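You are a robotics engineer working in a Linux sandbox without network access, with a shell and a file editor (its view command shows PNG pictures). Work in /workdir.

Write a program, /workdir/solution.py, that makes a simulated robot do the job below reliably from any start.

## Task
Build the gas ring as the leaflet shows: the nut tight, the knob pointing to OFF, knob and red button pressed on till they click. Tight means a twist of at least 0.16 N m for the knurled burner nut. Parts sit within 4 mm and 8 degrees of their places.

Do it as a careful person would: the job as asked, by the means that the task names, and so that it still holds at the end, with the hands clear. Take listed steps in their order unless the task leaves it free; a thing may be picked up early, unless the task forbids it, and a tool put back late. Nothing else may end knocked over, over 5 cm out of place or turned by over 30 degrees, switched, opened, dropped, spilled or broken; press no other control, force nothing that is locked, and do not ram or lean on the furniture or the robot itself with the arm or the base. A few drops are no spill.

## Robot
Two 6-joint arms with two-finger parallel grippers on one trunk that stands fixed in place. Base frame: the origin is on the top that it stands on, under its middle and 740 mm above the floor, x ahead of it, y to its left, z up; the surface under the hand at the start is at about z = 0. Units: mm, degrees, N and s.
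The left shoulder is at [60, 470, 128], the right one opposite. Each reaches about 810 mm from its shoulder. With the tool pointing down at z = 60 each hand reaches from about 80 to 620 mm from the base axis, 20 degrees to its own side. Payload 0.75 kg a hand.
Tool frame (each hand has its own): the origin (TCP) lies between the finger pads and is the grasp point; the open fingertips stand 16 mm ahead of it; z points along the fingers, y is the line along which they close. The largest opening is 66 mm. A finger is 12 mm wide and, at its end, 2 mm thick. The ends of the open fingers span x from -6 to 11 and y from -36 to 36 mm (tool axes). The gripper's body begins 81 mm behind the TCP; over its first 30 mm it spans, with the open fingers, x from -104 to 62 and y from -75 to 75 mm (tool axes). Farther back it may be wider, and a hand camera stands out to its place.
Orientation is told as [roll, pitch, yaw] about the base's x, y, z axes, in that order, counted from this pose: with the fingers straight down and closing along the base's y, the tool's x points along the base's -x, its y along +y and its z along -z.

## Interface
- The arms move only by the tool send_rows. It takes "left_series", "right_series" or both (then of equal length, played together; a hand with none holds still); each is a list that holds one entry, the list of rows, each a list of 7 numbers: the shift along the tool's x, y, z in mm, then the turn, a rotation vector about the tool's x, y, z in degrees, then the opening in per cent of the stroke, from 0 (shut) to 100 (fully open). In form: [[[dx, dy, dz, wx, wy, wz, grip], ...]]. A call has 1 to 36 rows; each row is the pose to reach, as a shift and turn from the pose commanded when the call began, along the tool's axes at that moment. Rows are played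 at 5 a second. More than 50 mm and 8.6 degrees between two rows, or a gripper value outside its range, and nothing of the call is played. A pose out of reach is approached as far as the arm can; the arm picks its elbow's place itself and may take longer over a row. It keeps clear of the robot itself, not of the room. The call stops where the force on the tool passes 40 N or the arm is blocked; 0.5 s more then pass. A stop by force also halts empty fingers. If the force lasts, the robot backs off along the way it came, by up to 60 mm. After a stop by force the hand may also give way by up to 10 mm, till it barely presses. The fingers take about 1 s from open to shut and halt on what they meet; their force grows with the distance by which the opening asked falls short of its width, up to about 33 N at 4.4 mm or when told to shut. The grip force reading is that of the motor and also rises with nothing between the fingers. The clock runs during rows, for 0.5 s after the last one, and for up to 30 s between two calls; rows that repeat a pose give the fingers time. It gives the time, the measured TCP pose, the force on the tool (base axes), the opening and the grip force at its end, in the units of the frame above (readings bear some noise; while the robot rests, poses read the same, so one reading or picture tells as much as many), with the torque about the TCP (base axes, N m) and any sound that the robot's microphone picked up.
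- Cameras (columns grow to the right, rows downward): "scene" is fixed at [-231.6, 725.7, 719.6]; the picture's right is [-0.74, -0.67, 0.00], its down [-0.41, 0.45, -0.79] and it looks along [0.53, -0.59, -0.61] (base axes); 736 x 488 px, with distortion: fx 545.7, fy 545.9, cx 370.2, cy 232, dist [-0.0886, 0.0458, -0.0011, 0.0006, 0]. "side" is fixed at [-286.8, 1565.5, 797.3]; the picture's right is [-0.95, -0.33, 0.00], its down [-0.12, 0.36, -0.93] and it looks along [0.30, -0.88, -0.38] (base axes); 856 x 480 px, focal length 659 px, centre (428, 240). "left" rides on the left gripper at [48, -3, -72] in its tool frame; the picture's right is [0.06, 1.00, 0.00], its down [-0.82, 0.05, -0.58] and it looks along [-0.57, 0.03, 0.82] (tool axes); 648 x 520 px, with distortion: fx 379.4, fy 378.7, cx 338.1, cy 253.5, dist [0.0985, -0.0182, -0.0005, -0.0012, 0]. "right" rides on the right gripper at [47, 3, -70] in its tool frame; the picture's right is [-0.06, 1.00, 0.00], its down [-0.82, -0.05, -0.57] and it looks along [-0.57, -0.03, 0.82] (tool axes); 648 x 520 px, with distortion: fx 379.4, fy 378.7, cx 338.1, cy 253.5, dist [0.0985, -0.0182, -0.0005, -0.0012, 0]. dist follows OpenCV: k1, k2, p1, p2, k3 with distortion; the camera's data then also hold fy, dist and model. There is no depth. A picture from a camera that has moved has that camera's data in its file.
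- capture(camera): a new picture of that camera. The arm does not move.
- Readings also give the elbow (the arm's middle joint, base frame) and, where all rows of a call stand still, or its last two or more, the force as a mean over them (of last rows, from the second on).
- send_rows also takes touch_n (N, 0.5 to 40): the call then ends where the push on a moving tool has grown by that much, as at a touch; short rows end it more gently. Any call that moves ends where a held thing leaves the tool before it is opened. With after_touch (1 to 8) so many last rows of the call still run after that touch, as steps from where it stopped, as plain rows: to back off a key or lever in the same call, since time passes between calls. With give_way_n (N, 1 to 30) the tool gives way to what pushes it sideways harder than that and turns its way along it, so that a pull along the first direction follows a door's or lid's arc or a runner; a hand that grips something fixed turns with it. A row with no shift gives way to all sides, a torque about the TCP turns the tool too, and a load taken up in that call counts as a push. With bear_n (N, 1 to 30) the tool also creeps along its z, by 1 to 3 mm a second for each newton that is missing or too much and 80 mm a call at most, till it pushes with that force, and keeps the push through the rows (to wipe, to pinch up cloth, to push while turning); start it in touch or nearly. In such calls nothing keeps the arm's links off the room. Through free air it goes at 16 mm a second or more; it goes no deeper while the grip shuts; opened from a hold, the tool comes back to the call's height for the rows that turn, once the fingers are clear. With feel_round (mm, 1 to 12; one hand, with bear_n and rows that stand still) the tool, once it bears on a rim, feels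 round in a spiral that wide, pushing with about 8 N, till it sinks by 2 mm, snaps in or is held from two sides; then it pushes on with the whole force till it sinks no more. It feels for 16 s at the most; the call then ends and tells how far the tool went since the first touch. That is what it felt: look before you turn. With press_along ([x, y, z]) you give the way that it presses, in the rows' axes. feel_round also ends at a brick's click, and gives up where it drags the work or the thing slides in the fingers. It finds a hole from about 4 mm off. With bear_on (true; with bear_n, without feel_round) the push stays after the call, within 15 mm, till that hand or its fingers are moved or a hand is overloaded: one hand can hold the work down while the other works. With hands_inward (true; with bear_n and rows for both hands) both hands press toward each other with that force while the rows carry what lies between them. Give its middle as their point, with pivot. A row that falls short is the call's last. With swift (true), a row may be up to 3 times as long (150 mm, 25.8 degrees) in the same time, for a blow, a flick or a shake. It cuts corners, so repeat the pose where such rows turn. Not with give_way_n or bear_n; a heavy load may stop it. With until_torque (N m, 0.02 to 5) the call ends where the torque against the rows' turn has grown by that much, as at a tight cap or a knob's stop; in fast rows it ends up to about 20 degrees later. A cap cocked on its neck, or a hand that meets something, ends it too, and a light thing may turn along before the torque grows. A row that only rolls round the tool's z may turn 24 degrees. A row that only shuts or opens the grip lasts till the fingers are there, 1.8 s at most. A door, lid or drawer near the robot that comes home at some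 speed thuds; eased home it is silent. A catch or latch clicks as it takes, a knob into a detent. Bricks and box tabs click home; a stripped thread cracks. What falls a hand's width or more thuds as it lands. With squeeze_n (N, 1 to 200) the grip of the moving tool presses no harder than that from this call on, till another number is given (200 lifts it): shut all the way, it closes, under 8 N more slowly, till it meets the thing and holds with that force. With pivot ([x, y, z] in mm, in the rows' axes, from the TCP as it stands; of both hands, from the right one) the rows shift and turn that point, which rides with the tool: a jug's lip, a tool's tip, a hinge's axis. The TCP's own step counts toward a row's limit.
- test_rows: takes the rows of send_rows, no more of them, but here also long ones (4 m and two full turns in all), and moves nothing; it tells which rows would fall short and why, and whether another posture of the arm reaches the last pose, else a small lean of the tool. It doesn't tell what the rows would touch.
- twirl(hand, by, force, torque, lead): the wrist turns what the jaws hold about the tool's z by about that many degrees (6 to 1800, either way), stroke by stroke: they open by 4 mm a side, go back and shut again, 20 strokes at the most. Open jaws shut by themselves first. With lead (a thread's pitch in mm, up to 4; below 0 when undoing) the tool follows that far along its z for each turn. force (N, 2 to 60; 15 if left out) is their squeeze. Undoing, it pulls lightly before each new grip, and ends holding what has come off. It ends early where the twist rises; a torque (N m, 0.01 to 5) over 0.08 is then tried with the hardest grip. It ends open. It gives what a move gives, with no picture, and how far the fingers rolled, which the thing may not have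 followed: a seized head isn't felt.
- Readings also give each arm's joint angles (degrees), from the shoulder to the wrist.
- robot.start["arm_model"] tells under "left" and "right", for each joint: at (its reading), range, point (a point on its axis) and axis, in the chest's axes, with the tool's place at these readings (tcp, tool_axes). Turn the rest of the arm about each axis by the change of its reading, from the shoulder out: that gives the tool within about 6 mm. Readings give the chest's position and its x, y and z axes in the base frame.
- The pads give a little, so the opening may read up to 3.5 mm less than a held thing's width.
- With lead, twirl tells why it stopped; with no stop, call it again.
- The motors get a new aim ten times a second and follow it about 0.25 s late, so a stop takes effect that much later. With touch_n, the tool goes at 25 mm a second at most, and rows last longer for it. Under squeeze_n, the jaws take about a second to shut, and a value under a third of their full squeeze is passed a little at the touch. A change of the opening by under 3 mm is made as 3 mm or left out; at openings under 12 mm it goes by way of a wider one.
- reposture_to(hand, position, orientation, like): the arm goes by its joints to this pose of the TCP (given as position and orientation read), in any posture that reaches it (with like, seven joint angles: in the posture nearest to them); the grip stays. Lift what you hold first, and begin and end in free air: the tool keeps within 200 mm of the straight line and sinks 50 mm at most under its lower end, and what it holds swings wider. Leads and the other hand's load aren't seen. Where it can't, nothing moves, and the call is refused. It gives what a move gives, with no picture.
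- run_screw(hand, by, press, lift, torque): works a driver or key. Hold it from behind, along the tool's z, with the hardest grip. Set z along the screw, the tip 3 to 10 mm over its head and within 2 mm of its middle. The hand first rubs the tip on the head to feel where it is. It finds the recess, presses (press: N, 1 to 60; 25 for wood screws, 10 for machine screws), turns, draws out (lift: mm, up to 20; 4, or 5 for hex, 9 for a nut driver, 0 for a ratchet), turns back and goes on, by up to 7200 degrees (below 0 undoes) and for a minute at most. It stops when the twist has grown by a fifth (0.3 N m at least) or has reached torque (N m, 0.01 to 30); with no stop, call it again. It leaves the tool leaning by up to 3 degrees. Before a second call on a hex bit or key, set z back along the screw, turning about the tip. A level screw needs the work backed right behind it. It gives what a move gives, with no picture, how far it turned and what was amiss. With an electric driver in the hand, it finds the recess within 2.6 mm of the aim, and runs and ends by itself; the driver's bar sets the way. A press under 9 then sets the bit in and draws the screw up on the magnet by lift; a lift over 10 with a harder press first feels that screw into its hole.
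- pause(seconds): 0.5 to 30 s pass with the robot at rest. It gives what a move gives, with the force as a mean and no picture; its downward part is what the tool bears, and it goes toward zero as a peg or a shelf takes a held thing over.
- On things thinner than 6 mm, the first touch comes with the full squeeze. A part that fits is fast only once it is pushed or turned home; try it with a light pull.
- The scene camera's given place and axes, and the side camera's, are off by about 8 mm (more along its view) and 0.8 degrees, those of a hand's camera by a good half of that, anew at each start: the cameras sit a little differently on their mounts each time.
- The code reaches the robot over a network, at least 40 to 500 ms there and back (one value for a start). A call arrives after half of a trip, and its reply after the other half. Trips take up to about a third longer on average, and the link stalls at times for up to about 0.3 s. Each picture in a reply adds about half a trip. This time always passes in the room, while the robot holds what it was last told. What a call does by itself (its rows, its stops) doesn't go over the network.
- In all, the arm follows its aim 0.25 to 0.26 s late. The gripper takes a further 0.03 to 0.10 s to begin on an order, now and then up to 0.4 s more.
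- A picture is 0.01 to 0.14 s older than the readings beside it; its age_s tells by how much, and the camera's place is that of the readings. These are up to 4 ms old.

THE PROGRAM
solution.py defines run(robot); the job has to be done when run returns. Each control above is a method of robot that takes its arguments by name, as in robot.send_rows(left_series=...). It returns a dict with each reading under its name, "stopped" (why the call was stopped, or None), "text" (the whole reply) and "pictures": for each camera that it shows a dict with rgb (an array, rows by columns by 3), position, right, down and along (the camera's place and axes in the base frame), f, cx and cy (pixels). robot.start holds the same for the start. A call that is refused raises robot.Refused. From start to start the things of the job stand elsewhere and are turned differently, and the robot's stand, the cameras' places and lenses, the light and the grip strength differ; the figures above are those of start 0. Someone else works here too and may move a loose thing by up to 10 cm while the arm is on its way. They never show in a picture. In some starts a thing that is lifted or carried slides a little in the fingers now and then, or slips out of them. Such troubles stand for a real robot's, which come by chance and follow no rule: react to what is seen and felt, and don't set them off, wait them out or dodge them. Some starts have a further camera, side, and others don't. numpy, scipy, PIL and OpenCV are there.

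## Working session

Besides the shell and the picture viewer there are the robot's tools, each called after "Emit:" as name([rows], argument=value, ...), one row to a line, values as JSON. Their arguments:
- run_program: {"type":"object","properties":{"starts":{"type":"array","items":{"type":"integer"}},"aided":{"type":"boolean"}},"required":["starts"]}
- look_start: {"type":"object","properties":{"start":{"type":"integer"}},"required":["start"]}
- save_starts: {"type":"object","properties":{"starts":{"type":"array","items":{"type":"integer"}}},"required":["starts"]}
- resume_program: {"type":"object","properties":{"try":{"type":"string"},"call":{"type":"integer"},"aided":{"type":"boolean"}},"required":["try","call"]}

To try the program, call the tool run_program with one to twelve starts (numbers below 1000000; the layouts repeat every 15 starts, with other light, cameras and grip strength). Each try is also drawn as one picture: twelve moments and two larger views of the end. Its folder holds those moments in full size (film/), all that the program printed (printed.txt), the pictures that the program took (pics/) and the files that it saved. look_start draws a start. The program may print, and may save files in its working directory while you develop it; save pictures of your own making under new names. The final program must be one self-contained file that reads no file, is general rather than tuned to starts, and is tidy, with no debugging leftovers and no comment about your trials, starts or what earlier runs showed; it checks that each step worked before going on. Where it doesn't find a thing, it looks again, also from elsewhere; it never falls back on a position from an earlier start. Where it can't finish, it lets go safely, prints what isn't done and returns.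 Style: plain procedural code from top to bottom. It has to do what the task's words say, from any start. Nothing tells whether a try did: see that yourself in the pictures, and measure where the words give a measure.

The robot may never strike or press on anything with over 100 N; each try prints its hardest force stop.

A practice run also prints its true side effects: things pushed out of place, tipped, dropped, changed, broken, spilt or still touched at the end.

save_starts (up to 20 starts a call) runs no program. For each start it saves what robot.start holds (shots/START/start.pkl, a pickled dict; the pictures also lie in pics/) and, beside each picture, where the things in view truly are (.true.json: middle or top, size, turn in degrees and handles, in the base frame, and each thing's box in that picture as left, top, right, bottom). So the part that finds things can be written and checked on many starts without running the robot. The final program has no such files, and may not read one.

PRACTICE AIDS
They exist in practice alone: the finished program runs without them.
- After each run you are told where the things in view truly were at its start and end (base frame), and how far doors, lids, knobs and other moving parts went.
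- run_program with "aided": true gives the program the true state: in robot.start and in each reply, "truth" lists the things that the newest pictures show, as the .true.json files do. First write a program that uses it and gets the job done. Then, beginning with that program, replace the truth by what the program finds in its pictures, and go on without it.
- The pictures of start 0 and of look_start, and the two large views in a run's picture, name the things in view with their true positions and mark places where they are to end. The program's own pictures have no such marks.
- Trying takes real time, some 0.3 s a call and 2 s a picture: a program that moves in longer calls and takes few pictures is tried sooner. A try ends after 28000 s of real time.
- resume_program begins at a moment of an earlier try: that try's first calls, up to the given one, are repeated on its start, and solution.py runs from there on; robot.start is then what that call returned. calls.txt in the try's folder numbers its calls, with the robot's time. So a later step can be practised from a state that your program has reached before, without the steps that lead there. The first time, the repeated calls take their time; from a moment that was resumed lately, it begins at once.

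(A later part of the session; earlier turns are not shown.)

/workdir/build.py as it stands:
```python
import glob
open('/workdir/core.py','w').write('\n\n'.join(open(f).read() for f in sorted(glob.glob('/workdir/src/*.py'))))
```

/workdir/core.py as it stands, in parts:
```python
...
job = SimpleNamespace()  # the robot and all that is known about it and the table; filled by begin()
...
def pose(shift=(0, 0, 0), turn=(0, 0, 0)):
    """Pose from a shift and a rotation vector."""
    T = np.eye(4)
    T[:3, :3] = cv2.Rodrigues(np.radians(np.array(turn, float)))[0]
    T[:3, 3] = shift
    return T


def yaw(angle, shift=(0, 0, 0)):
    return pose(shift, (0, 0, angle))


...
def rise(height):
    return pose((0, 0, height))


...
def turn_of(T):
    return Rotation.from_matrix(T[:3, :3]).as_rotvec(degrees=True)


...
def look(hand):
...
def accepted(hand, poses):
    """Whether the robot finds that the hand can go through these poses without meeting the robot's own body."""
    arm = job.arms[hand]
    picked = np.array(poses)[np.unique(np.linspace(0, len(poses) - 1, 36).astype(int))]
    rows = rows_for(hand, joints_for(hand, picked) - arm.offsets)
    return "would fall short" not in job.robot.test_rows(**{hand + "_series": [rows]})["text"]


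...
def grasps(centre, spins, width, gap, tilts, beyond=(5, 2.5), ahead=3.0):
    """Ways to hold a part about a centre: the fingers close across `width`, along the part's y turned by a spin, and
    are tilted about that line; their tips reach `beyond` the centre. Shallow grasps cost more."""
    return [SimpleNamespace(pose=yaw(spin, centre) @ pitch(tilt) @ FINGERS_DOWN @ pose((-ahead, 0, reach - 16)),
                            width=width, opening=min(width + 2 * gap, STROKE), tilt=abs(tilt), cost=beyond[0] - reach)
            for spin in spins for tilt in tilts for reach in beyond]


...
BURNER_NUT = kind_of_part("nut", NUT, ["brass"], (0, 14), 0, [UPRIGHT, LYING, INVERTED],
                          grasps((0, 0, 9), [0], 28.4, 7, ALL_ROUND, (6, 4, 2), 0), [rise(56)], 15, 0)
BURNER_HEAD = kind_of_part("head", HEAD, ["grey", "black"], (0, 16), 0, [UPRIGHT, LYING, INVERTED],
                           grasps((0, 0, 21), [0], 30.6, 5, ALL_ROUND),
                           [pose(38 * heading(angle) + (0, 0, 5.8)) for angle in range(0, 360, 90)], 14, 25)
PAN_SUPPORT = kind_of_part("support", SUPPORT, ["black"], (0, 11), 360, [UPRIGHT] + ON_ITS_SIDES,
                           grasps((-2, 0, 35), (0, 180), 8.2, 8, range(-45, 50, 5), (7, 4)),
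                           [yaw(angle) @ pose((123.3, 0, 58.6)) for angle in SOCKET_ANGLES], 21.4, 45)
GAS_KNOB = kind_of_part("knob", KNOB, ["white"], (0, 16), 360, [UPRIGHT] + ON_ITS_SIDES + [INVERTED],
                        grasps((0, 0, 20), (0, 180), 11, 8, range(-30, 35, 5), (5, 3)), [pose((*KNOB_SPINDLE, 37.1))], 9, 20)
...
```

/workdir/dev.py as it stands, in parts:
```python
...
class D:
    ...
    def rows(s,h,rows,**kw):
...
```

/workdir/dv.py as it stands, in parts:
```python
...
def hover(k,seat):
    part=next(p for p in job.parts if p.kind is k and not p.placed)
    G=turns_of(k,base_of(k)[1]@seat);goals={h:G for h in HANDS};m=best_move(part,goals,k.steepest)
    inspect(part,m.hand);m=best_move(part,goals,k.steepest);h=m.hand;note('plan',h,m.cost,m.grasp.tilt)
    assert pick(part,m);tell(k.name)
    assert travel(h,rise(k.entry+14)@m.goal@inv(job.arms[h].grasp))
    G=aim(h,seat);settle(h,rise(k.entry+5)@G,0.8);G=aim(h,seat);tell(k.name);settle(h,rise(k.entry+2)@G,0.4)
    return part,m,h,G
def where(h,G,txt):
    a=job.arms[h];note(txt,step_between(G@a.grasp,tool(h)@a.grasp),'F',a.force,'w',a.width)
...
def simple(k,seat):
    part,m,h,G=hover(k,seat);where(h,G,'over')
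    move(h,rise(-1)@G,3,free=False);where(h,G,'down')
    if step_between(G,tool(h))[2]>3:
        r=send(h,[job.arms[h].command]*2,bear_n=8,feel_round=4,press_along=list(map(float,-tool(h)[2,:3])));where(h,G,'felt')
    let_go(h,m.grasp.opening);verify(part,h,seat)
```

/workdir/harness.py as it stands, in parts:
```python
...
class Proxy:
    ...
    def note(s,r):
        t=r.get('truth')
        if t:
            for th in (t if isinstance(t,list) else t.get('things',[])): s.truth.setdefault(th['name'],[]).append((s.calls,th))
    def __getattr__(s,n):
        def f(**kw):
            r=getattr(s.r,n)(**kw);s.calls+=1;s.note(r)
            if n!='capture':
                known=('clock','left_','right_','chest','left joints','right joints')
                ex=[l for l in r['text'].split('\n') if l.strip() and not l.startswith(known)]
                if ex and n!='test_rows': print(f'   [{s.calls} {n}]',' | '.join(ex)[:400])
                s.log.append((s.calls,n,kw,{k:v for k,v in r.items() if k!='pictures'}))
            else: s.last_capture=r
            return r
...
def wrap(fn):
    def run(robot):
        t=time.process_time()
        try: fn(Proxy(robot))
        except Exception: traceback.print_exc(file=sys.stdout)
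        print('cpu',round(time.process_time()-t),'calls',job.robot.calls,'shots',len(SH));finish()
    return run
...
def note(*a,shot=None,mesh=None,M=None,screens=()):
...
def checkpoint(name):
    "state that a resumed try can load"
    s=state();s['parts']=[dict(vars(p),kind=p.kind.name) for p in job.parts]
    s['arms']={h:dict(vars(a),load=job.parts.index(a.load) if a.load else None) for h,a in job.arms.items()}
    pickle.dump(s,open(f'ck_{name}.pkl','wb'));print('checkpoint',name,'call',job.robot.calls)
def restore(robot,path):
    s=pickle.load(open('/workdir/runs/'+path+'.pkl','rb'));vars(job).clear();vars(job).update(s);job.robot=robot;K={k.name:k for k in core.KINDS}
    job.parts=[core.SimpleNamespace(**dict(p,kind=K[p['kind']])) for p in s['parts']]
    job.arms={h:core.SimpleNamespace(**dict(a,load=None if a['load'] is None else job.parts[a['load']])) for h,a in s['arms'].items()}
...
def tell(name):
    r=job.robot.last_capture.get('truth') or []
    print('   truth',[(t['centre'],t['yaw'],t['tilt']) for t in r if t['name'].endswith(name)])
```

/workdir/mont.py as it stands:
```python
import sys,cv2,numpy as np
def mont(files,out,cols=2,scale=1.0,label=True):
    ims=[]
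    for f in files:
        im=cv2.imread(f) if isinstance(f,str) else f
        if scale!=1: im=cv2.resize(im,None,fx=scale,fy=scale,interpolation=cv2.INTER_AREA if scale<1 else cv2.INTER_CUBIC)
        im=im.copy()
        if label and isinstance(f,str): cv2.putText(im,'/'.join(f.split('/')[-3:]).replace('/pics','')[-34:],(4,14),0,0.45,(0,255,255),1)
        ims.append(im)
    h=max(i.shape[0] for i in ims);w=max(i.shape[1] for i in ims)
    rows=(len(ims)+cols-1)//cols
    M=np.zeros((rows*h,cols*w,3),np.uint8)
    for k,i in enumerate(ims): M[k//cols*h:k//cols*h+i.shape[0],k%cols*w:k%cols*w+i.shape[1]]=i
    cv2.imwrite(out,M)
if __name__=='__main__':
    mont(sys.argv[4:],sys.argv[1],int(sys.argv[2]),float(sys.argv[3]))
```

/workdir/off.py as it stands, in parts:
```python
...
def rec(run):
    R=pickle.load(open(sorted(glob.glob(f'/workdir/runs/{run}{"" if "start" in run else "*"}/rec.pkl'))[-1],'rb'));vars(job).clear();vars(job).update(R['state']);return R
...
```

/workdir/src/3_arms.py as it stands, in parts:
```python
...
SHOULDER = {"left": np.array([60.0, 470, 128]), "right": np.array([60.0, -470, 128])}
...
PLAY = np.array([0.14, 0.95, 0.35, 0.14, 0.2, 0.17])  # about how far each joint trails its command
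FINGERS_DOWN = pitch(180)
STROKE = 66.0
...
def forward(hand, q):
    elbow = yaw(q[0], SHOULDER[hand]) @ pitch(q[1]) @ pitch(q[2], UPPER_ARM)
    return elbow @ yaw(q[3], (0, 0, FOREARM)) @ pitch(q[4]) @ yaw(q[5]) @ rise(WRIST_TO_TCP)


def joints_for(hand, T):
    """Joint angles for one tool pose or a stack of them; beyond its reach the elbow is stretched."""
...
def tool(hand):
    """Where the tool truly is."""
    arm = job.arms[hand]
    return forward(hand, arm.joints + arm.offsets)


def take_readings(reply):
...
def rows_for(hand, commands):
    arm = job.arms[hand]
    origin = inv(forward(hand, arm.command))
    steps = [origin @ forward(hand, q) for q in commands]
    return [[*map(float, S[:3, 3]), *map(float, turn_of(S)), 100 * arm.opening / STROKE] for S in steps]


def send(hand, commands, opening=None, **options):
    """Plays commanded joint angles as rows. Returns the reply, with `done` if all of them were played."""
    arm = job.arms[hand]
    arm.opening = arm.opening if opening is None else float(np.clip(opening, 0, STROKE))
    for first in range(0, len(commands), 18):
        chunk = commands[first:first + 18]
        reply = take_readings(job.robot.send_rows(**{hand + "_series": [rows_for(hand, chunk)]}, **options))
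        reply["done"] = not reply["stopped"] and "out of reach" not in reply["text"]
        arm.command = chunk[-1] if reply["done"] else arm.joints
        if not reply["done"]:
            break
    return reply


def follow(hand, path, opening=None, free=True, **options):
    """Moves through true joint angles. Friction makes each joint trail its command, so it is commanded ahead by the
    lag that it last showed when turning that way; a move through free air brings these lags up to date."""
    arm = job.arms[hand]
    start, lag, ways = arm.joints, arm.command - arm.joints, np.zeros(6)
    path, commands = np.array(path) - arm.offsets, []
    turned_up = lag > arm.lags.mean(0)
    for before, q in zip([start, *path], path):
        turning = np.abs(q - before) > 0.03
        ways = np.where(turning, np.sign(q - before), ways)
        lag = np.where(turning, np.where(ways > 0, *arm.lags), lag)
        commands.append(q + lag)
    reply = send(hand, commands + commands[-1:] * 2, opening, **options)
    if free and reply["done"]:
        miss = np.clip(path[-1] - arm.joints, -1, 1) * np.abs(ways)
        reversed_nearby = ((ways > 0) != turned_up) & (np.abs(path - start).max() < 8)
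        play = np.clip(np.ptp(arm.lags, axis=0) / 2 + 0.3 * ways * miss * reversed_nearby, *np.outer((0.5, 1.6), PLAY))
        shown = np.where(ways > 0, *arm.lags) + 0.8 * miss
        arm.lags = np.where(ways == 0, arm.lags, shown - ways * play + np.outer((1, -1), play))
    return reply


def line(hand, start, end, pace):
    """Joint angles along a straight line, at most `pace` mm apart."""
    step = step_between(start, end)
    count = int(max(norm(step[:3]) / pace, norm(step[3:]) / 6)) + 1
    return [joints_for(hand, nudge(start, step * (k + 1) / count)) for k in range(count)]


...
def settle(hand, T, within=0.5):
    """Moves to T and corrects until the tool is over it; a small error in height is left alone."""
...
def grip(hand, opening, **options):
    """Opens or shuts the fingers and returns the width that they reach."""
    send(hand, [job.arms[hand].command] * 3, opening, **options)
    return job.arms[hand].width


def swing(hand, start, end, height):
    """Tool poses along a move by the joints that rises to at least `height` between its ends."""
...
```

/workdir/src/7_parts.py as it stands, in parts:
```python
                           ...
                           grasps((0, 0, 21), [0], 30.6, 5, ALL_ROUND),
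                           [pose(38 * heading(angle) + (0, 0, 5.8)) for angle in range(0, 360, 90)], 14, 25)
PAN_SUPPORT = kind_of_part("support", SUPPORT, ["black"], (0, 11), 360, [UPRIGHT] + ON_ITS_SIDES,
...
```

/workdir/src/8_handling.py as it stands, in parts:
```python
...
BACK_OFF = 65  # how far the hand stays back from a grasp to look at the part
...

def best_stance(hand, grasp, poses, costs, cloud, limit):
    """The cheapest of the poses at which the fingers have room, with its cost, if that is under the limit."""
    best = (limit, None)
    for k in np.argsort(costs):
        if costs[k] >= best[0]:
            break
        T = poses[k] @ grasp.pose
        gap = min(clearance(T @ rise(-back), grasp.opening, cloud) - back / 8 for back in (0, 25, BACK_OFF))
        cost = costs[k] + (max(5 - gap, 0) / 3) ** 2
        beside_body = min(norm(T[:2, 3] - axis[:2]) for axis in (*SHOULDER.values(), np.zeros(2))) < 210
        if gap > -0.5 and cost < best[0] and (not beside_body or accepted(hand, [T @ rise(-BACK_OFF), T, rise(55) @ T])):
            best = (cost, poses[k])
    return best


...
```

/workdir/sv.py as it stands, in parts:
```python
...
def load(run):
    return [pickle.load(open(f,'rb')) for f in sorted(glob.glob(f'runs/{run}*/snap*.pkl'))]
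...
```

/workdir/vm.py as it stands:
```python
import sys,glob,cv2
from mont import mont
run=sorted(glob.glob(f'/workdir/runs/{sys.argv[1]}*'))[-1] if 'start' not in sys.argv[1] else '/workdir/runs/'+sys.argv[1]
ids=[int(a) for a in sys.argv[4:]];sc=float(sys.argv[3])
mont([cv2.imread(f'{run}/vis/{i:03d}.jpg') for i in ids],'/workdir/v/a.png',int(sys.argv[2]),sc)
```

```bash
cd /workdir; export OMP_NUM_THREADS=1; python - <<'E'
import pickle
from off import *
R=pickle.load(open('runs/019_start2/rec.pkl','rb'));rec('019_start2')
L=[l for l in R['log'] if l[1]=='test_rows']
for l in L[2:40:3]: print(l[0],list(l[2])[0],len(list(l[2].values())[0][0]),l[3]['text'][:200])
for l in L[-2:]: print(l[0],list(l[2])[0],np.array(list(l[2].values())[0][0])[::3],l[3]['text'][:300])
a=job.arms['left'];print(a.command,a.joints,a.offsets)
E
```

```text
25 right_series 3 right hand would fall short: row 2, 3 (row 2: the arm would meet the robot's body; short by 49.0 mm and 0.0 degrees; another posture of the arm reaches the last pose)
28 right_series 3 right hand would fall short: row 2, 3 (row 2: the arm would meet the robot's body; short by 59.0 mm and 0.0 degrees; no clear posture reaches the last pose from here; it does with the tool turned by [
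31 right_series 3 right hand would fall short: row 1, 2, 3 (row 1: the arm would meet the robot's body; short by 4.0 mm and 1.0 degrees; no clear posture reaches the last pose from here; it does with the tool turned by
34 right_series 3 right hand would fall short: row 2, 3 (row 2: the arm would meet the robot's body; short by 55.0 mm and 0.0 degrees; no clear posture reaches the last pose from here; it does with the tool turned by [
37 right_series 3 right hand would fall short: row 2, 3 (row 2: the arm would meet the robot's body; short by 62.0 mm and 0.0 degrees; no clear posture reaches the last pose from here; it does with the tool turned by [
40 right_series 3 right hand would fall short: row 1, 2, 3 (row 1: the arm would meet the robot's body; short by 7.0 mm and 3.0 degrees; no clear posture reaches the last pose from here; it does with the tool turned by
43 right_series 3 right hand would fall short: row 2, 3 (row 2: the arm would meet the robot's body; short by 47.0 mm and 0.0 degrees; no clear posture reaches the last pose from here; it does with the tool turned by [
46 right_series 3 every row is in reach
49 left_series 36 left hand would fall short: row 33 (row 33: joint 6 at its end (1 is at the shoulder); short by 6.0 mm and 208.0 degrees; another posture of the arm reaches the last pose)
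52 left_series 36 left hand would fall short: row 33 (row 33: joint 6 at its end (1 is at the shoulder); short by 6.0 mm and 208.0 degrees; another posture of the arm reaches the last pose)
55 left_series 36 left hand would fall short: row 33 (row 33: joint 6 at its end (1 is at the shoulder); short by 6.0 mm and 208.0 degrees; another posture of the arm reaches the last pose)
58 left_series 36 left hand would fall short: row 33 (row 33: joint 6 at its end (1 is at the shoulder); short by 6.0 mm and 208.0 degrees; another posture of the arm reaches the last pose)
61 left_series 36 left hand would fall short: row 33 (row 33: joint 6 at its end (1 is at the shoulder); short by 6.0 mm and 208.0 degrees; another posture of the arm reaches the last pose)
70 left_series [[  -1.92   -8.14  -14.4    -0.28   -0.11   -3.25  100.  ]
 [  -1.72  -38.39  -52.98   -0.5    -0.    -13.36  100.  ]
 [  -5.26  -76.79 -101.79   -0.74    0.13  -26.18  100.  ]
 [ -12.22 -120.97 -126.58   -1.16    0.17  -41.64  100.  ]
 [ -24.1  -167.81 -126.68   -1.76    0.04  -59.14  100.  ]
 [ -43.31 -214.08 -126.16   -2.38   -0.21  -77.73  100.  ]
 [ -79.12 -269.73 -124.47   -3.24   -0.76 -103.23  100.  ]
 [-111.31 -304.05 -122.58   -3.89   -1.35 -122.15  100.  ]
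 [-145.32 -330.72 -120.36   -4.5    -2.1  -140.28  100.  ]
 [-178.51 -349.76 -118.04   -5.07   -2.97 -157.03  100.  ]
 [-208.5  -362.08 -115.83   -5.56   -3.93 -171.86  100.  ]
 [-233.45 -369.16 -113.91    5.68    4.64  175.49  100.  ]] left hand would fall short: row 33 (row 33: joint 6 at its end (1 is at the shoulder); short by 6.0 mm and 208.0 degrees; another posture of the arm reaches the last pose)
71 left_series [[  -1.92   -8.14  -14.4    -0.28   -0.11   -3.25  100.  ]
 [  -1.72  -38.39  -52.98   -0.5    -0.    -13.36  100.  ]
 [  -5.26  -76.79 -101.79   -0.74    0.13  -26.18  100.  ]
 [ -13.73 -121.06 -146.5    -1.02    0.27  -41.31  100.  ]
 [ -25.7  -167.7  -146.6    -1.67    0.1   -58.87  100.  ]
 [ -44.95 -213.88 -146.08   -2.32   -0.16  -77.48  100.  ]
 [ -80.8  -269.47 -144.39   -3.19   -0.71 -103.    100.  ]
 [-113.   -303.75 -142.5    -3.84   -1.3  -121.93  100.  ]
 [-147.02 -330.4  -140.28   -4.46   -2.05 -140.06  100.  ]
 [-180.22 -349.43 -137.96   -5.03   -2.92 -156.82  100.  ]
 [-210.22 -361.75 -135.74   -5.53   -3.86 -171.65  100.  ]
 [-234.2  -369.   -122.65    5.67    4.62  175.59  100.  ]] left hand would fall short: row 33 (row 33: joint 6 at its end (1 is at the shoulder); short by 6.0 mm and 208.0 degrees; another posture of the arm reaches the last pose)
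[-57.03  37.29  50.83  -3.5   95.36 150.38] [-57.01  36.78  50.9   -3.76  95.81 149.76] [-1.49 -0.01 -0.02  3.27 -2.74  0.19]
```

```bash
cd /workdir; python - <<'E'
def sub(f,a,b,n=1):
    s=open(f).read();assert a in s,(f,a);open(f,'w').write(s.replace(a,b,n))
sub('src/3_arms.py','''    origin = inv(forward(hand, arm.command))
    steps = [origin @ forward(hand, q) for q in commands]
    return [[*map(float, S[:3, 3]), *map(float, turn_of(S)), 100 * arm.opening / STROKE] for S in steps]
''','''    origin, turn, rows = inv(forward(hand, arm.command)), np.zeros(3), []
    for step in [origin @ forward(hand, q) for q in commands]:
        short = turn_of(step)
        turn = min(short, short * (1 - 360 / max(norm(short), 1e-6)), key=lambda way: norm(way - turn))
        rows.append([*map(float, step[:3, 3]), *map(float, turn), 100 * arm.opening / STROKE])
    return rows
''')
sub('src/8_handling.py','''        beside_body = min(norm(T[:2, 3] - axis[:2]) for axis in (*SHOULDER.values(), np.zeros(2))) < 210
        if gap > -0.5 and cost < best[0] and (not beside_body or accepted(hand, [T @ rise(-BACK_OFF), T, rise(55) @ T])):
''','''        if gap > -0.5 and cost < best[0] and clear_of_body(hand, T):
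''')
sub('src/8_handling.py','''def best_stance(''','''def clear_of_body(hand, T):
    """Whether the hand can take a part at T and lift it without meeting the robot's own body."""
    if min(norm(T[:2, 3] - axis[:2]) for axis in (*SHOULDER.values(), np.zeros(2))) > 220:
        return True
    return accepted(hand, [*swing(hand, tool(hand), T @ rise(-BACK_OFF), 220), T, rise(55) @ T])


def best_stance(''')
E
python build.py; cat > solution.py <<'E'
import sys,os; sys.path.insert(0,'/workdir')
from dv import *
def main(robot):
    restore(robot,'018_start2/ck_snug');h='left';a=job.arms[h]
    take_readings(robot.pause(seconds=0.5));a.command=a.command+[0,0,0,0,0,12]
    def spin(to,pace=20,**o):
        c=a.command;n=int(abs(to-c[5])/pace)+1
        return send(h,[np.r_[c[:5],c[5]+(to-c[5])*(k+1)/n] for k in range(n)],**o)
    for tq,pace in ((0.2,3),(0.25,6),(0.3,3),(0.4,6)):
        grip(h,40,squeeze_n=200);spin(-20);settle(h,job.parts[2].pose@BURNER_NUT.grasps[36*3].pose@yaw(-20-joints_for(h,job.parts[2].pose@BURNER_NUT.grasps[36*3].pose)[5]));grip(h,0)
        r=spin(30,pace,until_torque=tq);note('hard',tq,a.joints[5],r['left_torque'],r['left_grasp_force'],a.width,r['stopped']);look(h);tell('nut');tell('stand')
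    for tq in (0.25,0.4):
        r=take_readings(robot.twirl(hand=h,by=90,force=15,torque=tq,lead=1.0));note('twirl',r['stopped'],r['clock']);look(h);tell('nut');tell('stand')
run=wrap(main)
E
```

```text
(no output)
```

Emit:
resume_program(try="018_start2", call=257, aided=true)

```text
start 2: the program ran to its end; ended at 642 s after 35 calls; force stops 0; side effects: ring nut is still touched; picture: runs/020_start2/film.png
truly, at the start (base frame, mm): gas ring stand middle [302.0, 20.0, 48.0], turned -90.0 degrees; steel drip ring middle [342.0, 285.0, 21.0], turned -90.0 degrees; burner cross middle [177.0, -168.0, 18.0], turned 68.0 degrees; burner head middle [191.0, -400.0, 17.0], turned -58.0 degrees; burner head middle [262.0, -275.0, 25.0], turned -90.0 degrees; burner head middle [147.0, -286.0, 17.0], turned -8.0 degrees; burner head middle [446.0, -403.0, 17.0], turned -122.0 degrees; pan support middle [388.0, -160.0, 28.0], turned 0.0 degrees; pan support middle [388.0, -218.0, 29.0], turned 0.0 degrees; pan support middle [388.0, -276.0, 29.0], turned 0.0 degrees; pan support middle [388.0, -334.0, 29.0], turned 0.0 degrees; knurled burner nut middle [172.0, 189.0, 16.0], turned 87.0 degrees; gas knob middle [81.0, 304.0, 13.0], turned -20.0 degrees; igniter button middle [189.0, 282.0, 18.0], turned -90.0 degrees; green parts board middle [307.0, 20.0, 14.0], turned -90.0 degrees; gas ring leaflet middle [577.0, 26.0, 133.0], turned -91.0 degrees
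truly, at the end (base frame, mm): gas ring stand middle [301.0, 20.0, 48.0], turned -90.0 degrees; steel drip ring middle [329.0, 22.0, 70.0], turned 19.0 degrees; burner cross middle [329.0, 20.0, 54.0], turned -3.0 degrees; burner head middle [191.0, -400.0, 17.0], turned -58.0 degrees; burner head middle [262.0, -275.0, 25.0], turned -90.0 degrees; burner head middle [147.0, -286.0, 17.0], turned -8.0 degrees; burner head middle [446.0, -403.0, 17.0], turned -122.0 degrees; pan support middle [388.0, -160.0, 28.0], turned 0.0 degrees; pan support middle [388.0, -218.0, 28.0], turned 0.0 degrees; pan support middle [388.0, -276.0, 28.0], turned 0.0 degrees; pan support middle [388.0, -334.0, 28.0], turned 0.0 degrees; knurled burner nut middle [329.0, 20.0, 72.0], turned 125.0 degrees; gas knob middle [81.0, 304.0, 13.0], turned -20.0 degrees; igniter button middle [189.0, 282.0, 18.0], turned -90.0 degrees; green parts board middle [307.0, 20.0, 14.0], turned -90.0 degrees; gas ring leaflet middle [577.0, 26.0, 133.0], turned -91.0 degrees
   [9 send_rows] stopped in row 10 (left hand): the torque grew by the amount asked; the commanded pose is now the measured one
[9] hard 0.20 4.77 [-0.03, 0.0, -0.22] 28.30 27.40 stopped in row 10 (left hand): the torque grew by the amount asked; the commanded pose is now the measured one
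   truth [([329.0, 20.0, 72.0], 133.0, 0)]
   truth [([301.0, 20.0, 48.0], -90.0, 0)]
   [14 send_rows] stopped in row 3 (left hand): the torque grew by the amount asked; the commanded pose is now the measured one
[14] hard 0.25 -17.19 [0.01, 0.01, -0.19] 27.80 27.40 stopped in row 3 (left hand): the torque grew by the amount asked; the commanded pose is now the measured one
   truth [([329.0, 20.0, 72.0], 127.0, 0)]
   truth [([301.0, 20.0, 48.0], -90.0, 0)]
   [22 send_rows] stopped in row 3 (left hand): the torque grew by the amount asked; the commanded pose is now the measured one
[22] hard 0.30 -14.37 [-0.05, 0.01, -0.07] 27.70 27.40 stopped in row 3 (left hand): the torque grew by the amount asked; the commanded pose is now the measured one
   truth [([329.0, 20.0, 72.0], 125.0, 0)]
   truth [([301.0, 20.0, 48.0], -90.0, 0)]
[30] hard 0.40 28.98 [-0.09, -0.07, 0.14] 27.60 27.60 None
   truth [([329.0, 20.0, 72.0], 125.0, 0)]
   truth [([301.0, 20.0, 48.0], -90.0, 0)]
   [32 twirl] fingers rolled: 38.0 | strokes: 1 | stopped: the grip shut on nothing
[32] twirl the grip shut on nothing 639.90
   truth [([329.0, 20.0, 72.0], 125.0, 0)]
   truth [([301.0, 20.0, 48.0], -90.0, 0)]
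   [34 twirl] fingers rolled: 0.0 | strokes: 0 | stopped: the jaws are shut, and hold nothing
[34] twirl the jaws are shut, and hold nothing 642.20
   truth [([329.0, 20.0, 72.0], 125.0, 0)]
   truth [([301.0, 20.0, 48.0], -90.0, 0)]
cpu 1 calls 35 shots 6
```

```bash
cd /workdir; cat > solution.py <<'E'
import sys,os; sys.path.insert(0,'/workdir')
from dv import *
def main(robot):
    restore(robot,'019_start2/ck_tight')
    for s in BURNER_HEAD.seats: simple(BURNER_HEAD,s)
    checkpoint('heads')
    for s in PAN_SUPPORT.seats: simple(PAN_SUPPORT,s)
    checkpoint('supports')
    part,m,h,G=hover(GAS_KNOB,GAS_KNOB.seats[0]);where(h,G,'over');job.G=G;checkpoint('knob')
run=wrap(main)
E
```

```text
(no output)
```

Emit:
resume_program(try="019_start2", call=279, aided=true)

```text
start 2: the program ran to its end; ended at 893 s after 230 calls; force stops 4, the hardest at 45 N; side effects: ring head2 is still touched; ring head3 is still touched; picture: runs/021_start2/film.png
truly, at the start (base frame, mm): gas ring stand middle [302.0, 20.0, 48.0], turned -90.0 degrees; steel drip ring middle [342.0, 285.0, 21.0], turned -90.0 degrees; burner cross middle [177.0, -168.0, 18.0], turned 68.0 degrees; burner head middle [191.0, -400.0, 17.0], turned -58.0 degrees; burner head middle [262.0, -275.0, 25.0], turned -90.0 degrees; burner head middle [147.0, -286.0, 17.0], turned -8.0 degrees; burner head middle [446.0, -403.0, 17.0], turned -122.0 degrees; pan support middle [388.0, -160.0, 28.0], turned 0.0 degrees; pan support middle [388.0, -218.0, 29.0], turned 0.0 degrees; pan support middle [388.0, -276.0, 29.0], turned 0.0 degrees; pan support middle [388.0, -334.0, 29.0], turned 0.0 degrees; knurled burner nut middle [172.0, 189.0, 16.0], turned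 87.0 degrees; gas knob middle [81.0, 304.0, 13.0], turned -20.0 degrees; igniter button middle [189.0, 282.0, 18.0], turned -90.0 degrees; green parts board middle [307.0, 20.0, 14.0], turned -90.0 degrees; gas ring leaflet middle [577.0, 26.0, 133.0], turned -91.0 degrees
truly, at the end (base frame, mm): gas ring stand middle [301.0, 22.0, 48.0], turned -90.0 degrees; steel drip ring middle [329.0, 23.0, 70.0], turned 19.0 degrees; burner cross middle [329.0, 22.0, 54.0], turned 2.0 degrees; burner head middle [367.0, 23.0, 69.0], turned 62.0 degrees; burner head middle [328.0, 59.0, 69.0], turned 78.0 degrees; burner head middle [331.0, -12.0, 75.0], turned 163.0 degrees; burner head middle [330.0, -15.0, 109.0], turned -42.0 degrees; pan support middle [388.0, -159.0, 28.0], turned 0.0 degrees; pan support middle [388.0, -217.0, 28.0], turned 0.0 degrees; pan support middle [388.0, -275.0, 28.0], turned 0.0 degrees; pan support middle [388.0, -333.0, 28.0], turned 0.0 degrees; knurled burner nut middle [329.0, 22.0, 72.0], turned 137.0 degrees; gas knob middle [81.0, 304.0, 13.0], turned -20.0 degrees; igniter button middle [189.0, 283.0, 18.0], turned -90.0 degrees; green parts board middle [307.0, 21.0, 14.0], turned -90.0 degrees; gas ring leaflet middle [577.0, 26.0, 133.0], turned -91.0 degrees
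 send_rows] stops so far: 3, the hardest at 45 N
[219]#25 in hand [ 0.11  0.01 -0.49  0.02  1.96  0.09] [[  0.88 152.  ]]
[219]#25 seat [-1.77 -0.36  0.04  0.01 -0.03  0.47] [[  0.44 119.  ]]
   [220 send_rows] stops so far: 3, the hardest at 45 N
   [221 send_rows] stops so far: 3, the hardest at 45 N
   [222 send_rows] stops so far: 3, the hardest at 45 N
   [223 send_rows] stops so far: 3, the hardest at 45 N
   [224 send_rows] stops so far: 3, the hardest at 45 N
   [225 send_rows] stops so far: 3, the hardest at 45 N
   [226 send_rows] stops so far: 3, the hardest at 45 N
[227]#26 in hand [ 3.7  -0.67 -0.38  0.13  3.46 -0.13] [[  0.29 157.  ]]
[227]#26 seat [ 1.02  0.23 -0.2  -0.03  0.02 -0.14] [[ 0.37 43.  ]]
   truth [([367.0, 23.0, 69.0], 62.0, 1), ([328.0, 59.0, 70.0], 79.0, 1), ([330.0, -13.0, 76.0], 164.0, 78), ([327.0, -17.0, 109.0], -42.0, 12)]
   [228 send_rows] stops so far: 3, the hardest at 45 N
   [229 send_rows] stops so far: 4, the hardest at 45 N | stopped in row 2 (right hand): the force on the tool passed its limit at 44 N (the readings are from after the stop); the commanded pose is now the measured one
[229] over [ 2.24 -0.77 20.49  0.15 -0.38 -0.3 ] F [-0.9 -0.1  3.6] w 25.30
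Traceback (most recent call last):
  File "/workdir/harness.py", line 38, in run
    try: fn(Proxy(robot))
         ~~^^^^^^^^^^^^^^
  File "solution.py", line 5, in main
    for s in BURNER_HEAD.seats: simple(BURNER_HEAD,s)
                                ~~~~~~^^^^^^^^^^^^^^^
  File "/workdir/dv.py", line 27, in simple
    move(h,rise(-1)@G,3,free=False);where(h,G,'down')
    ~~~~^^^^^^^^^^^^^^^^^^^^^^^^^^^
  File "/workdir/core.py", line 341, in move
    return follow(hand, line(hand, tool(hand), T, pace), opening, **options)
  File "/workdir/core.py", line 323, in follow
    reply = send(hand, commands + commands[-1:] * 2, opening, **options)
  File "/workdir/core.py", line 303, in send
    reply = take_readings(job.robot.send_rows(**{hand + "_series": [rows_for(hand, chunk)]}, **options))
                          ~~~~~~~~~~~~~~~~~~~^^^^^^^^^^^^^^^^^^^^^^^^^^^^^^^^^^^^^^^^^^^^^^^^^^^^^^^^^^
  File "/workdir/harness.py", line 15, in f
    r=getattr(s.r,n)(**kw);s.calls+=1;s.note(r)
Refused: row 1 steps farther than a row can; nothing moved
cpu 10 calls 229 shots 27
```

```bash
cd /workdir; cut -c1-150 runs/021_start2/printed.txt | grep -v "^\[[0-9]*\]#[0-9]* inspect" | head -100
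```

```text
[53] plan right 1.64 20
[56]#2 before pick [ 0.59  0.79 -0.31 -0.03  0.04  0.11] 0.95 0.83
[62] grip 29.40 [ 0.13  0.   -0.56 -0.15  0.16  0.04]
[65]#3 in hand [-0.05 -0.02  0.13  0.07 -0.98 -0.02] [[  1. 128.]]
   truth [([186.0, -404.0, 56.0], -59.0, 0), ([262.0, -275.0, 25.0], -90.0, 0), ([147.0, -286.0, 17.0], -8.0, 0), ([446.0, -403.0, 17.0], -122.0, 0)]
[69]#4 in hand [-0.05  0.08 -0.13  0.37  0.77  0.09] [[  0.95 126.  ]]
[69]#4 seat [-0.37 -0.28 -0.53 -0.01  0.05  0.21] [[  0.78 211.  ]]
[75]#5 in hand [ 0.06 -0.04 -0.04  0.32  0.28  0.08] [[  0.94 127.  ]]
[75]#5 seat [-0.53 -0.93 -0.36 -0.05  0.12 -0.15] [[  0.76 205.  ]]
   truth [([368.0, 19.0, 84.0], 60.0, 2), ([262.0, -275.0, 25.0], -90.0, 0), ([147.0, -286.0, 17.0], -8.0, 0), ([446.0, -403.0, 17.0], -122.0, 0)]
[80] over [-0.72 -0.67 16.87 -0.18  0.18 -0.2 ] F [-1.2 -1.7 -0.8] w 29.40
[81] down [ 1.06 -0.65  3.21 -0.04 -0.44 -0.  ] F [0.1 2.3 7.4] w 29.40
   [82 send_rows] the right tool went since the first touch: [1.0, 4.2, -1.5]
[82] felt [ 2.11  3.43  1.71 -0.32 -0.42  0.22] F [-11.4 -21.2  11.7] w 29.40
[87]#6 verify [ 0.21  2.26  3.02 -0.03  0.03  0.03] 0.95 0.88
   truth [([367.0, 22.0, 69.0], 61.0, 0), ([262.0, -275.0, 25.0], -90.0, 0), ([147.0, -286.0, 17.0], -8.0, 0), ([446.0, -403.0, 17.0], -122.0, 0)]
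[94] plan right 1.18 15
[98]#9 before pick [ 0.08 -0.1   0.16  0.03  0.19 -0.1 ] 0.85 0.65
[103] grip 29.40 [0.4  0.24 0.19 0.08 0.01 0.06]
[106]#10 in hand [ 0.48 -0.06 -0.23 -0.01 -0.74 -0.05] [[  0.97 158.  ]]
   truth [([367.0, 22.0, 69.0], 61.0, 0), ([261.0, -276.0, 68.0], -90.0, 1), ([147.0, -286.0, 17.0], -8.0, 0), ([446.0, -403.0, 17.0], -122.0, 0)]
[110]#11 in hand [ 0.13  0.01 -0.13  0.03 -1.56  0.01] [[  0.91 152.  ]]
[110]#11 seat [-1.81 -0.32 -0.63  0.02 -0.06  2.82] [[  0.92 109.  ]]
[115]#12 in hand [-0.02 -0.03  0.07  0.03  0.28 -0.09] [[  0.89 153.  ]]
[115]#12 seat [-2.09 -0.55 -0.78  0.09 -0.1   3.57] [[ 0.88 97.  ]]
   truth [([367.0, 22.0, 69.0], 61.0, 0), ([329.0, 59.0, 86.0], 76.0, 1), ([147.0, -286.0, 17.0], -8.0, 0), ([446.0, -403.0, 17.0], -122.0, 0)]
[117] over [-0.5   0.42 16.22  0.32 -0.08  0.26] F [ 5.1 10.1 -0.3] w 29.40
[118] down [ 0.17 -0.12  3.4   0.2  -0.27  0.06] F [1.1 1.9 4.8] w 29.40
   [119 send_rows] the right tool went since the first touch: [-2.2, 1.9, -2.7]
[119] felt [-1.64  2.47  0.72  1.15 -1.19 -2.72] F [ 7.6  7.7 12.3] w 29.40
[124]#13 verify [-0.4  -4.07  4.03 -1.72 -0.43  0.09] 0.40 0.39
   truth [([367.0, 23.0, 69.0], 64.0, 0), ([323.0, 58.0, 72.0], 79.0, 14), ([147.0, -286.0, 17.0], -8.0, 0), ([446.0, -403.0, 17.0], -122.0, 0)]
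[155] plan right 1.25 5
[159]#16 before pick [-0.06 -0.13  0.15 -0.34 -0.02 -0.12] 0.93 0.79
[169] grip 29.10 [ 0.51  0.46 -0.4   0.06 -0.03 -0.07]
[172]#17 in hand [ 2.12 -0.03 -0.34  0.35 -1.86  0.11] [[  0.99 158.  ]]
   truth [([367.0, 23.0, 69.0], 64.0, 0), ([323.0, 58.0, 72.0], 79.0, 14), ([148.0, -291.0, 58.0], -5.0, 1), ([446.0, -403.0, 17.0], -122.0, 0)]
[177]#18 in hand [ 0.11 -0.02 -0.07  0.04 -0.36  0.11] [[  0.94 157.  ]]
[177]#18 seat [ 2.79 -1.62  0.64  0.02 -0.04  1.29] [[  0.53 205.  ]]
   [184 send_rows] stops so far: 1, the hardest at 40 N | stopped in row 8 (right hand): the force on the tool passed its limit at 40 N (the readings 
[185]#19 in hand [-0.37 -0.04 -0.24  0.33 -0.17  0.02] [[  0.9 154. ]]
[185]#19 seat [ 1.8  -0.18  1.34 -0.07 -0.12  1.41] [[  0.4 210. ]]
   truth [([367.0, 24.0, 69.0], 64.0, 0), ([327.0, 59.0, 69.0], 80.0, 0), ([327.0, -1.0, 85.0], 149.0, 1), ([446.0, -403.0, 17.0], -122.0, 0)]
   [186 send_rows] stops so far: 1, the hardest at 40 N
   [187 send_rows] stops so far: 1, the hardest at 40 N
   [188 send_rows] stops so far: 2, the hardest at 40 N | stopped in row 8 (right hand): the force on the tool passed its limit at 40 N (the readings 
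[188] over [ 33.4  -23.55  18.96  -0.75  -0.16  -2.28] F [-0.3  0.8  1.4] w 29.10
   [189 send_rows] stops so far: 2, the hardest at 40 N
[189] down [ 36.5  -23.69  18.19  -1.25  -2.22  -1.15] F [ -0.8 -36.3  11.8] w 29.10
   [190 send_rows] the right tool went since the first touch: [-0.6, -0.9, 2.0] | stops so far: 3, the hardest at 45 N | stopped in row 2 (right hand)
[190] felt [ 35.78 -23.94  19.99  -0.98  -2.36  -1.23] F [-4.1 -7.2 -1.4] w 28.90
   [191 send_rows] stops so far: 3, the hardest at 45 N
   [192 send_rows] stops so far: 3, the hardest at 45 N
   [193 send_rows] stops so far: 3, the hardest at 45 N
   [194 send_rows] stops so far: 3, the hardest at 45 N
[195]#20 verify [ 0.  0.  0. -0. -0.  0.] 0.00 0.00
   truth [([367.0, 25.0, 69.0], 64.0, 0), ([327.0, 60.0, 69.0], 81.0, 0), ([333.0, -14.0, 76.0], 166.0, 73), ([446.0, -403.0, 17.0], -122.0, 0)]
   [197 send_rows] stops so far: 3, the hardest at 45 N
   [198 send_rows] stops so far: 3, the hardest at 45 N
   [201 send_rows] stops so far: 3, the hardest at 45 N
[202] plan right 1.87 0
   [204 send_rows] stops so far: 3, the hardest at 45 N
[205]#23 before pick [-0.05  0.11  0.15 -0.27  0.09 -0.04] 0.96 0.77
   [206 send_rows] stops so far: 3, the hardest at 45 N
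   [207 send_rows] stops so far: 3, the hardest at 45 N
   [208 send_rows] stops so far: 3, the hardest at 45 N
   [209 send_rows] stops so far: 3, the hardest at 45 N
   [210 send_rows] stops so far: 3, the hardest at 45 N
   [211 send_rows] stops so far: 3, the hardest at 45 N
   [212 send_rows] stops so far: 3, the hardest at 45 N
[212] grip 29.20 [ 0.29 -0.11 -1.18 -0.1  -0.24 -0.14]
   [213 send_rows] stops so far: 3, the hardest at 45 N
   [214 send_rows] stops so far: 3, the hardest at 45 N
[215]#24 in hand [ 0.02 -0.03  0.61  0.35 -0.18  0.03] [[  0.99 152.  ]]
   truth [([367.0, 25.0, 69.0], 64.0, 0), ([327.0, 60.0, 69.0], 81.0, 0), ([333.0, -14.0, 76.0], 166.0, 73), ([440.0, -404.0, 48.0], -122.0, 1)]
   [217 send_rows] stops so far: 3, the hardest at 45 N
   [218 send_rows] stops so far: 3, the hardest at 45 N
[219]#25 in hand [ 0.11  0.01 -0.49  0.02  1.96  0.09] [[  0.88 152.  ]]
[219]#25 seat [-1.77 -0.36  0.04  0.01 -0.03  0.47] [[  0.44 119.  ]]
   [220 send_rows] stops so far: 3, the hardest at 45 N
   [221 send_rows] stops so far: 3, the hardest at 45 N
   [222 send_rows] stops so far: 3, the hardest at 45 N
   [223 send_rows] stops so far: 3, the hardest at 45 N
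   [224 send_rows] stops so far: 3, the hardest at 45 N
   [225 send_rows] stops so far: 3, the hardest at 45 N
   [226 send_rows] stops so far: 3, the hardest at 45 N
[227]#26 in hand [ 3.7  -0.67 -0.38  0.13  3.46 -0.13] [[  0.29 157.  ]]
[227]#26 seat [ 1.02  0.23 -0.2  -0.03  0.02 -0.14] [[ 0.37 43.  ]]
   truth [([367.0, 23.0, 69.0], 62.0, 1), ([328.0, 59.0, 70.0], 79.0, 1), ([330.0, -13.0, 76.0], 164.0, 78), ([327.0, -17.0, 109.0], -42.0, 12)]
   [228 send_rows] stops so far: 3, the hardest at 45 N
   [229 send_rows] stops so far: 4, the hardest at 45 N | stopped in row 2 (right hand): the force on the tool passed its limit at 44 N (the readings 
[229] over [ 2.24 -0.77 20.49  0.15 -0.38 -0.3 ] F [-0.9 -0.1  3.6] w 25.30
Traceback (most recent call last):
  File "/workdir/harness.py", line 38, in run
    try: fn(Proxy(robot))
         ~~^^^^^^^^^^^^^^
  File "solution.py", line 5, in main
    for s in BURNER_HEAD.seats: simple(BURNER_HEAD,s)
                                ~~~~~~^^^^^^^^^^^^^^^
  File "/workdir/dv.py", line 27, in simple
```

```bash
cd /workdir; export OMP_NUM_THREADS=1; python - <<'E'
import pickle,numpy as np
R=pickle.load(open('runs/021_start2/rec.pkl','rb'))
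for l in R['log']:
    if 119<=l[0]<=124 or 170<=l[0]<=185 : 
        r=l[3];print(l[0],l[1],len(list(l[2].values())[0][0]),np.round(list(l[2].values())[0][0][-1],1),r.get('right_position'),r.get('right_orientation'),r.get('right_joint angles'),r.get('right_wrist_force'))
E
python vm.py 021 3 0.7 5 6 12 13 18 19
```

```text
119 send_rows 2 [ 0.  0. -0.  0.  0. -0.  0.] [326.9, 61.4, 80.7] [-2.5, -13.8, 85.2] [62.3, 43.3, 0.0, 52.7, 3.1, 70.4, -23.2] [7.6, 7.7, 12.3]
120 send_rows 3 [ 0.   0.  -0.   0.   0.  -0.  61.5] [327.2, 61.4, 80.7] [-2.6, -13.8, 85.2] [62.4, 43.3, 0.0, 52.7, 3.0, 70.3, -23.2] [0.2, 1.8, 0.7]
121 send_rows 7 [-10.9   4.8 -54.7   2.   -4.5  -0.8  61.5] [311.4, 60.3, 106.2] [-3.4, -15.4, 86.6] [63.7, 38.9, 0.0, 56.0, 3.0, 69.7, -23.2] [4.1, 7.8, -0.5]
122 send_rows 5 [ -2.6  15.5 -39.9   0.4  -1.7  -1.4  61.5] [291.3, 53.6, 144.4] [-3.9, -16.9, 88.1] [65.2, 33.2, 0.0, 59.0, 3.0, 70.8, -22.9] [1.5, 2.6, -0.1]
123 send_rows 3 [ -0.   0.   0.   0.   0.  -0. 100.] [290.9, 53.8, 144.4] [-3.8, -16.9, 88.0] [65.2, 33.2, 0.0, 59.0, 3.1, 70.8, -22.9] [2.3, 5.2, -1.1]
170 send_rows 5 [  3.3  -1.9 -18.5   1.    1.8   0.4   0. ] [148.4, -288.6, 42.3] [1.5, -3.5, -162.0] [62.6, -14.4, 0.0, 144.1, 1.7, 53.8, -136.5] [0.2, 0.1, -4.5]
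171 send_rows 6 [ -3.7   4.6 -30.1  -0.4   0.5   0.9   0. ] [147.8, -292.9, 72.7] [2.1, -3.0, -162.4] [63.0, -19.6, 0.0, 141.5, 0.7, 61.6, -135.1] [0.1, 0.3, -3.9]
173 test_rows 36 [ 224.8 -272.3  -35.5   12.7   -2.5  201.5    0. ] None None None None
174 send_rows 18 [ 135.6 -105.9  -71.1    0.7    2.9   90.1    0. ] [246.6, -148.2, 139.6] [0.3, 2.8, 107.8] [60.9, 6.0, 0.0, 99.7, -1.9, 76.5, -46.5] [-2.2, -4.5, -2.3]
175 send_rows 18 [ -98.6 -116.9  -11.2    3.    -3.1  101.5    0. ] [331.5, -17.8, 145.4] [-2.6, -3.8, 6.2] [60.8, 36.7, 0.0, 51.1, -4.5, 92.2, 54.5] [-4.3, -7.9, -3.7]
176 send_rows 5 [-4.   9.5 27.8  0.4 -0.   9.4  0. ] [336.4, -9.0, 118.8] [-2.4, -4.3, -3.4] [60.9, 39.9, 0.0, 50.5, -4.9, 89.9, 64.3] [-2.3, -5.3, -1.2]
178 send_rows 11 [ 5.9  4.7 16.4 -0.1  0.9  0.3  0. ] [333.7, -3.6, 102.6] [-1.8, -3.8, -4.0] [61.2, 40.9, 0.0, 51.9, -4.2, 87.4, 65.3] [2.3, 3.0, 1.2]
179 send_rows 10 [ 6.3  5.1  1.8 -0.4 -0.1 -0.   0. ] [330.4, -0.9, 100.2] [-1.8, -3.9, -3.8] [61.6, 41.0, 0.0, 52.0, -4.3, 87.1, 65.7] [-3.9, -10.4, -1.7]
180 send_rows 9 [  4.8   4.8 -14.   -1.9  -1.    0.1   0. ] [332.7, -1.2, 100.3] [-1.9, -4.6, -4.6] [61.7, 41.1, 0.0, 51.9, -5.0, 86.9, 66.6] [2.6, -5.2, -0.1]
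181 send_rows 9 [ 8.3  5.7 -0.4 -0.9  0.4  0.   0. ] [333.0, -1.3, 100.2] [-1.4, -4.9, -5.1] [61.7, 40.6, 0.0, 52.8, -5.1, 86.0, 67.1] [4.8, -9.8, 0.0]
182 send_rows 9 [ 7.4  9.7 10.9 -0.3  0.7  0.   0. ] [333.1, -1.0, 100.2] [-1.8, -4.6, -5.8] [61.6, 41.2, 0.0, 51.7, -4.9, 87.0, 67.7] [-0.5, -26.0, 4.6]
183 send_rows 9 [  8.4   4.1 -11.6  -1.7  -0.    0.1   0. ] [332.6, -0.9, 100.1] [-1.4, -4.7, -6.4] [61.6, 40.8, 0.0, 52.4, -4.9, 86.3, 68.4] [3.6, -27.8, 7.6]
184 send_rows 9 [ 8.1  7.  11.3 -0.1  0.7 -0.1  0. ] [332.4, -1.0, 100.1] [-1.2, -4.6, -7.1] [61.6, 40.7, 0.0, 52.7, -4.7, 86.2, 69.0] [1.3, 3.3, 7.2]
```

View /workdir/v/a.png

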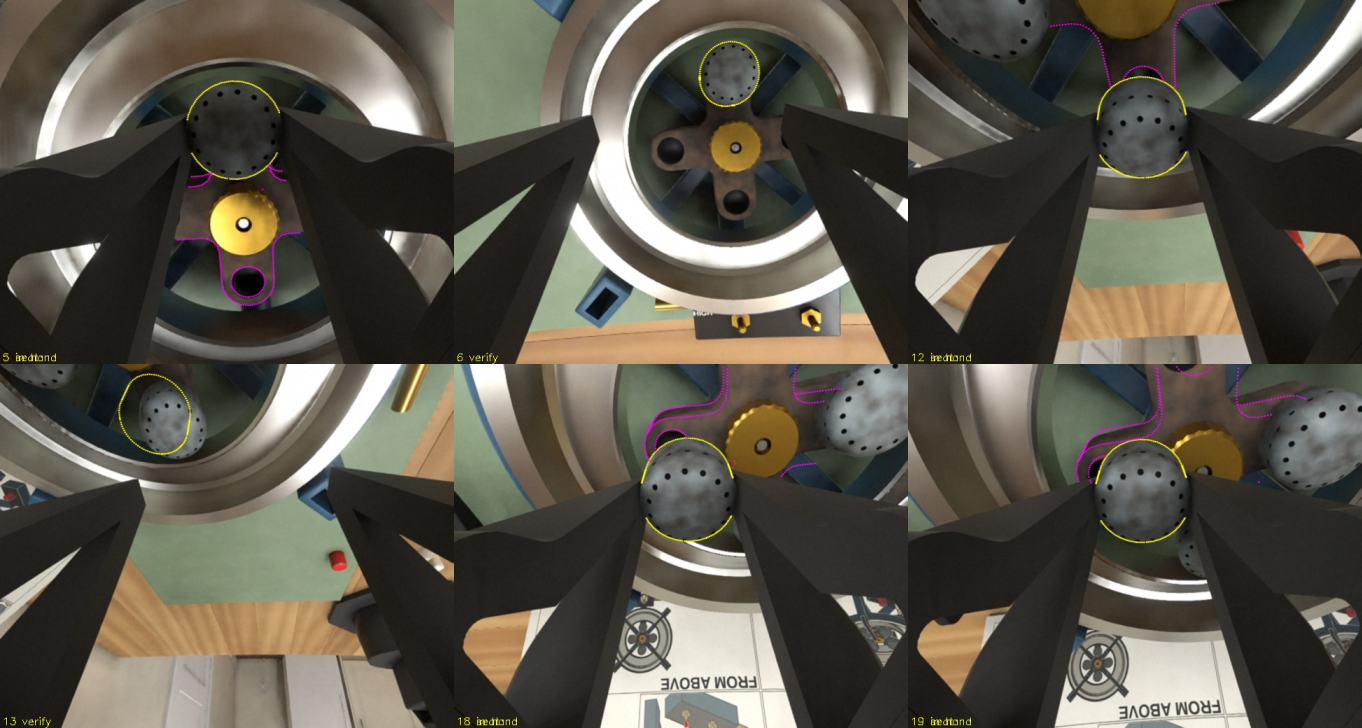

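```bash
cd /workdir; python - <<'E'
def sub(f,a,b,n=1):
    s=open(f).read();assert a in s,(f,a);open(f,'w').write(s.replace(a,b,n))
sub('src/3_arms.py','''arm.command = chunk[-1] if reply["done"] else arm.joints''','''arm.command = chunk[-1] if reply["done"] and "bear_n" not in options else arm.joints''')
s=open('src/3_arms.py').read()
a=s.index('    if free and reply["done"]:');b=s.index('def line(')
s=s[:a]+'''    if free and reply["done"]:
        miss = (path[-1] - arm.joints) * np.abs(ways)
        usual = np.clip(miss, -PLAY - 0.3, PLAY + 0.3)
        reversed_nearby = ((ways > 0) != turned_up) & (np.abs(path - start).max() < 8)
        play = np.clip(np.ptp(arm.lags, axis=0) / 2 + 0.2 * ways * usual * reversed_nearby, 0.5 * PLAY, 1.6 * PLAY)
        shown = np.where(ways > 0, *arm.lags) + miss - 0.35 * usual
        sag = np.where(ways == 0, arm.lags.mean(0), shown - ways * play)
        arm.lags = np.clip(sag, -MOST_SAG, MOST_SAG) + np.outer((1, -1), play)
        arm.command = arm.command - sag + arm.lags.mean(0)
    return reply


'''+s[b:]
s=s.replace("FINGERS_DOWN = ","MOST_SAG = np.array([0.4, 2.2, 1.5, 0.8, 1.0, 0.5])  # and how far its weight may pull it off\nFINGERS_DOWN = ",1)
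open('src/3_arms.py','w').write(s)
sub('src/7_parts.py','(0, 0, 5.8)) for angle in range(0, 360, 90)], 14','(0, 0, 8)) for angle in range(0, 360, 90)], 12')
sub('dv.py','[2]>3:','[2]>5:')
sub('harness.py',"known=('clock',","known=('stops so far','clock',")
E
python build.py
```

```text
(no output)
```

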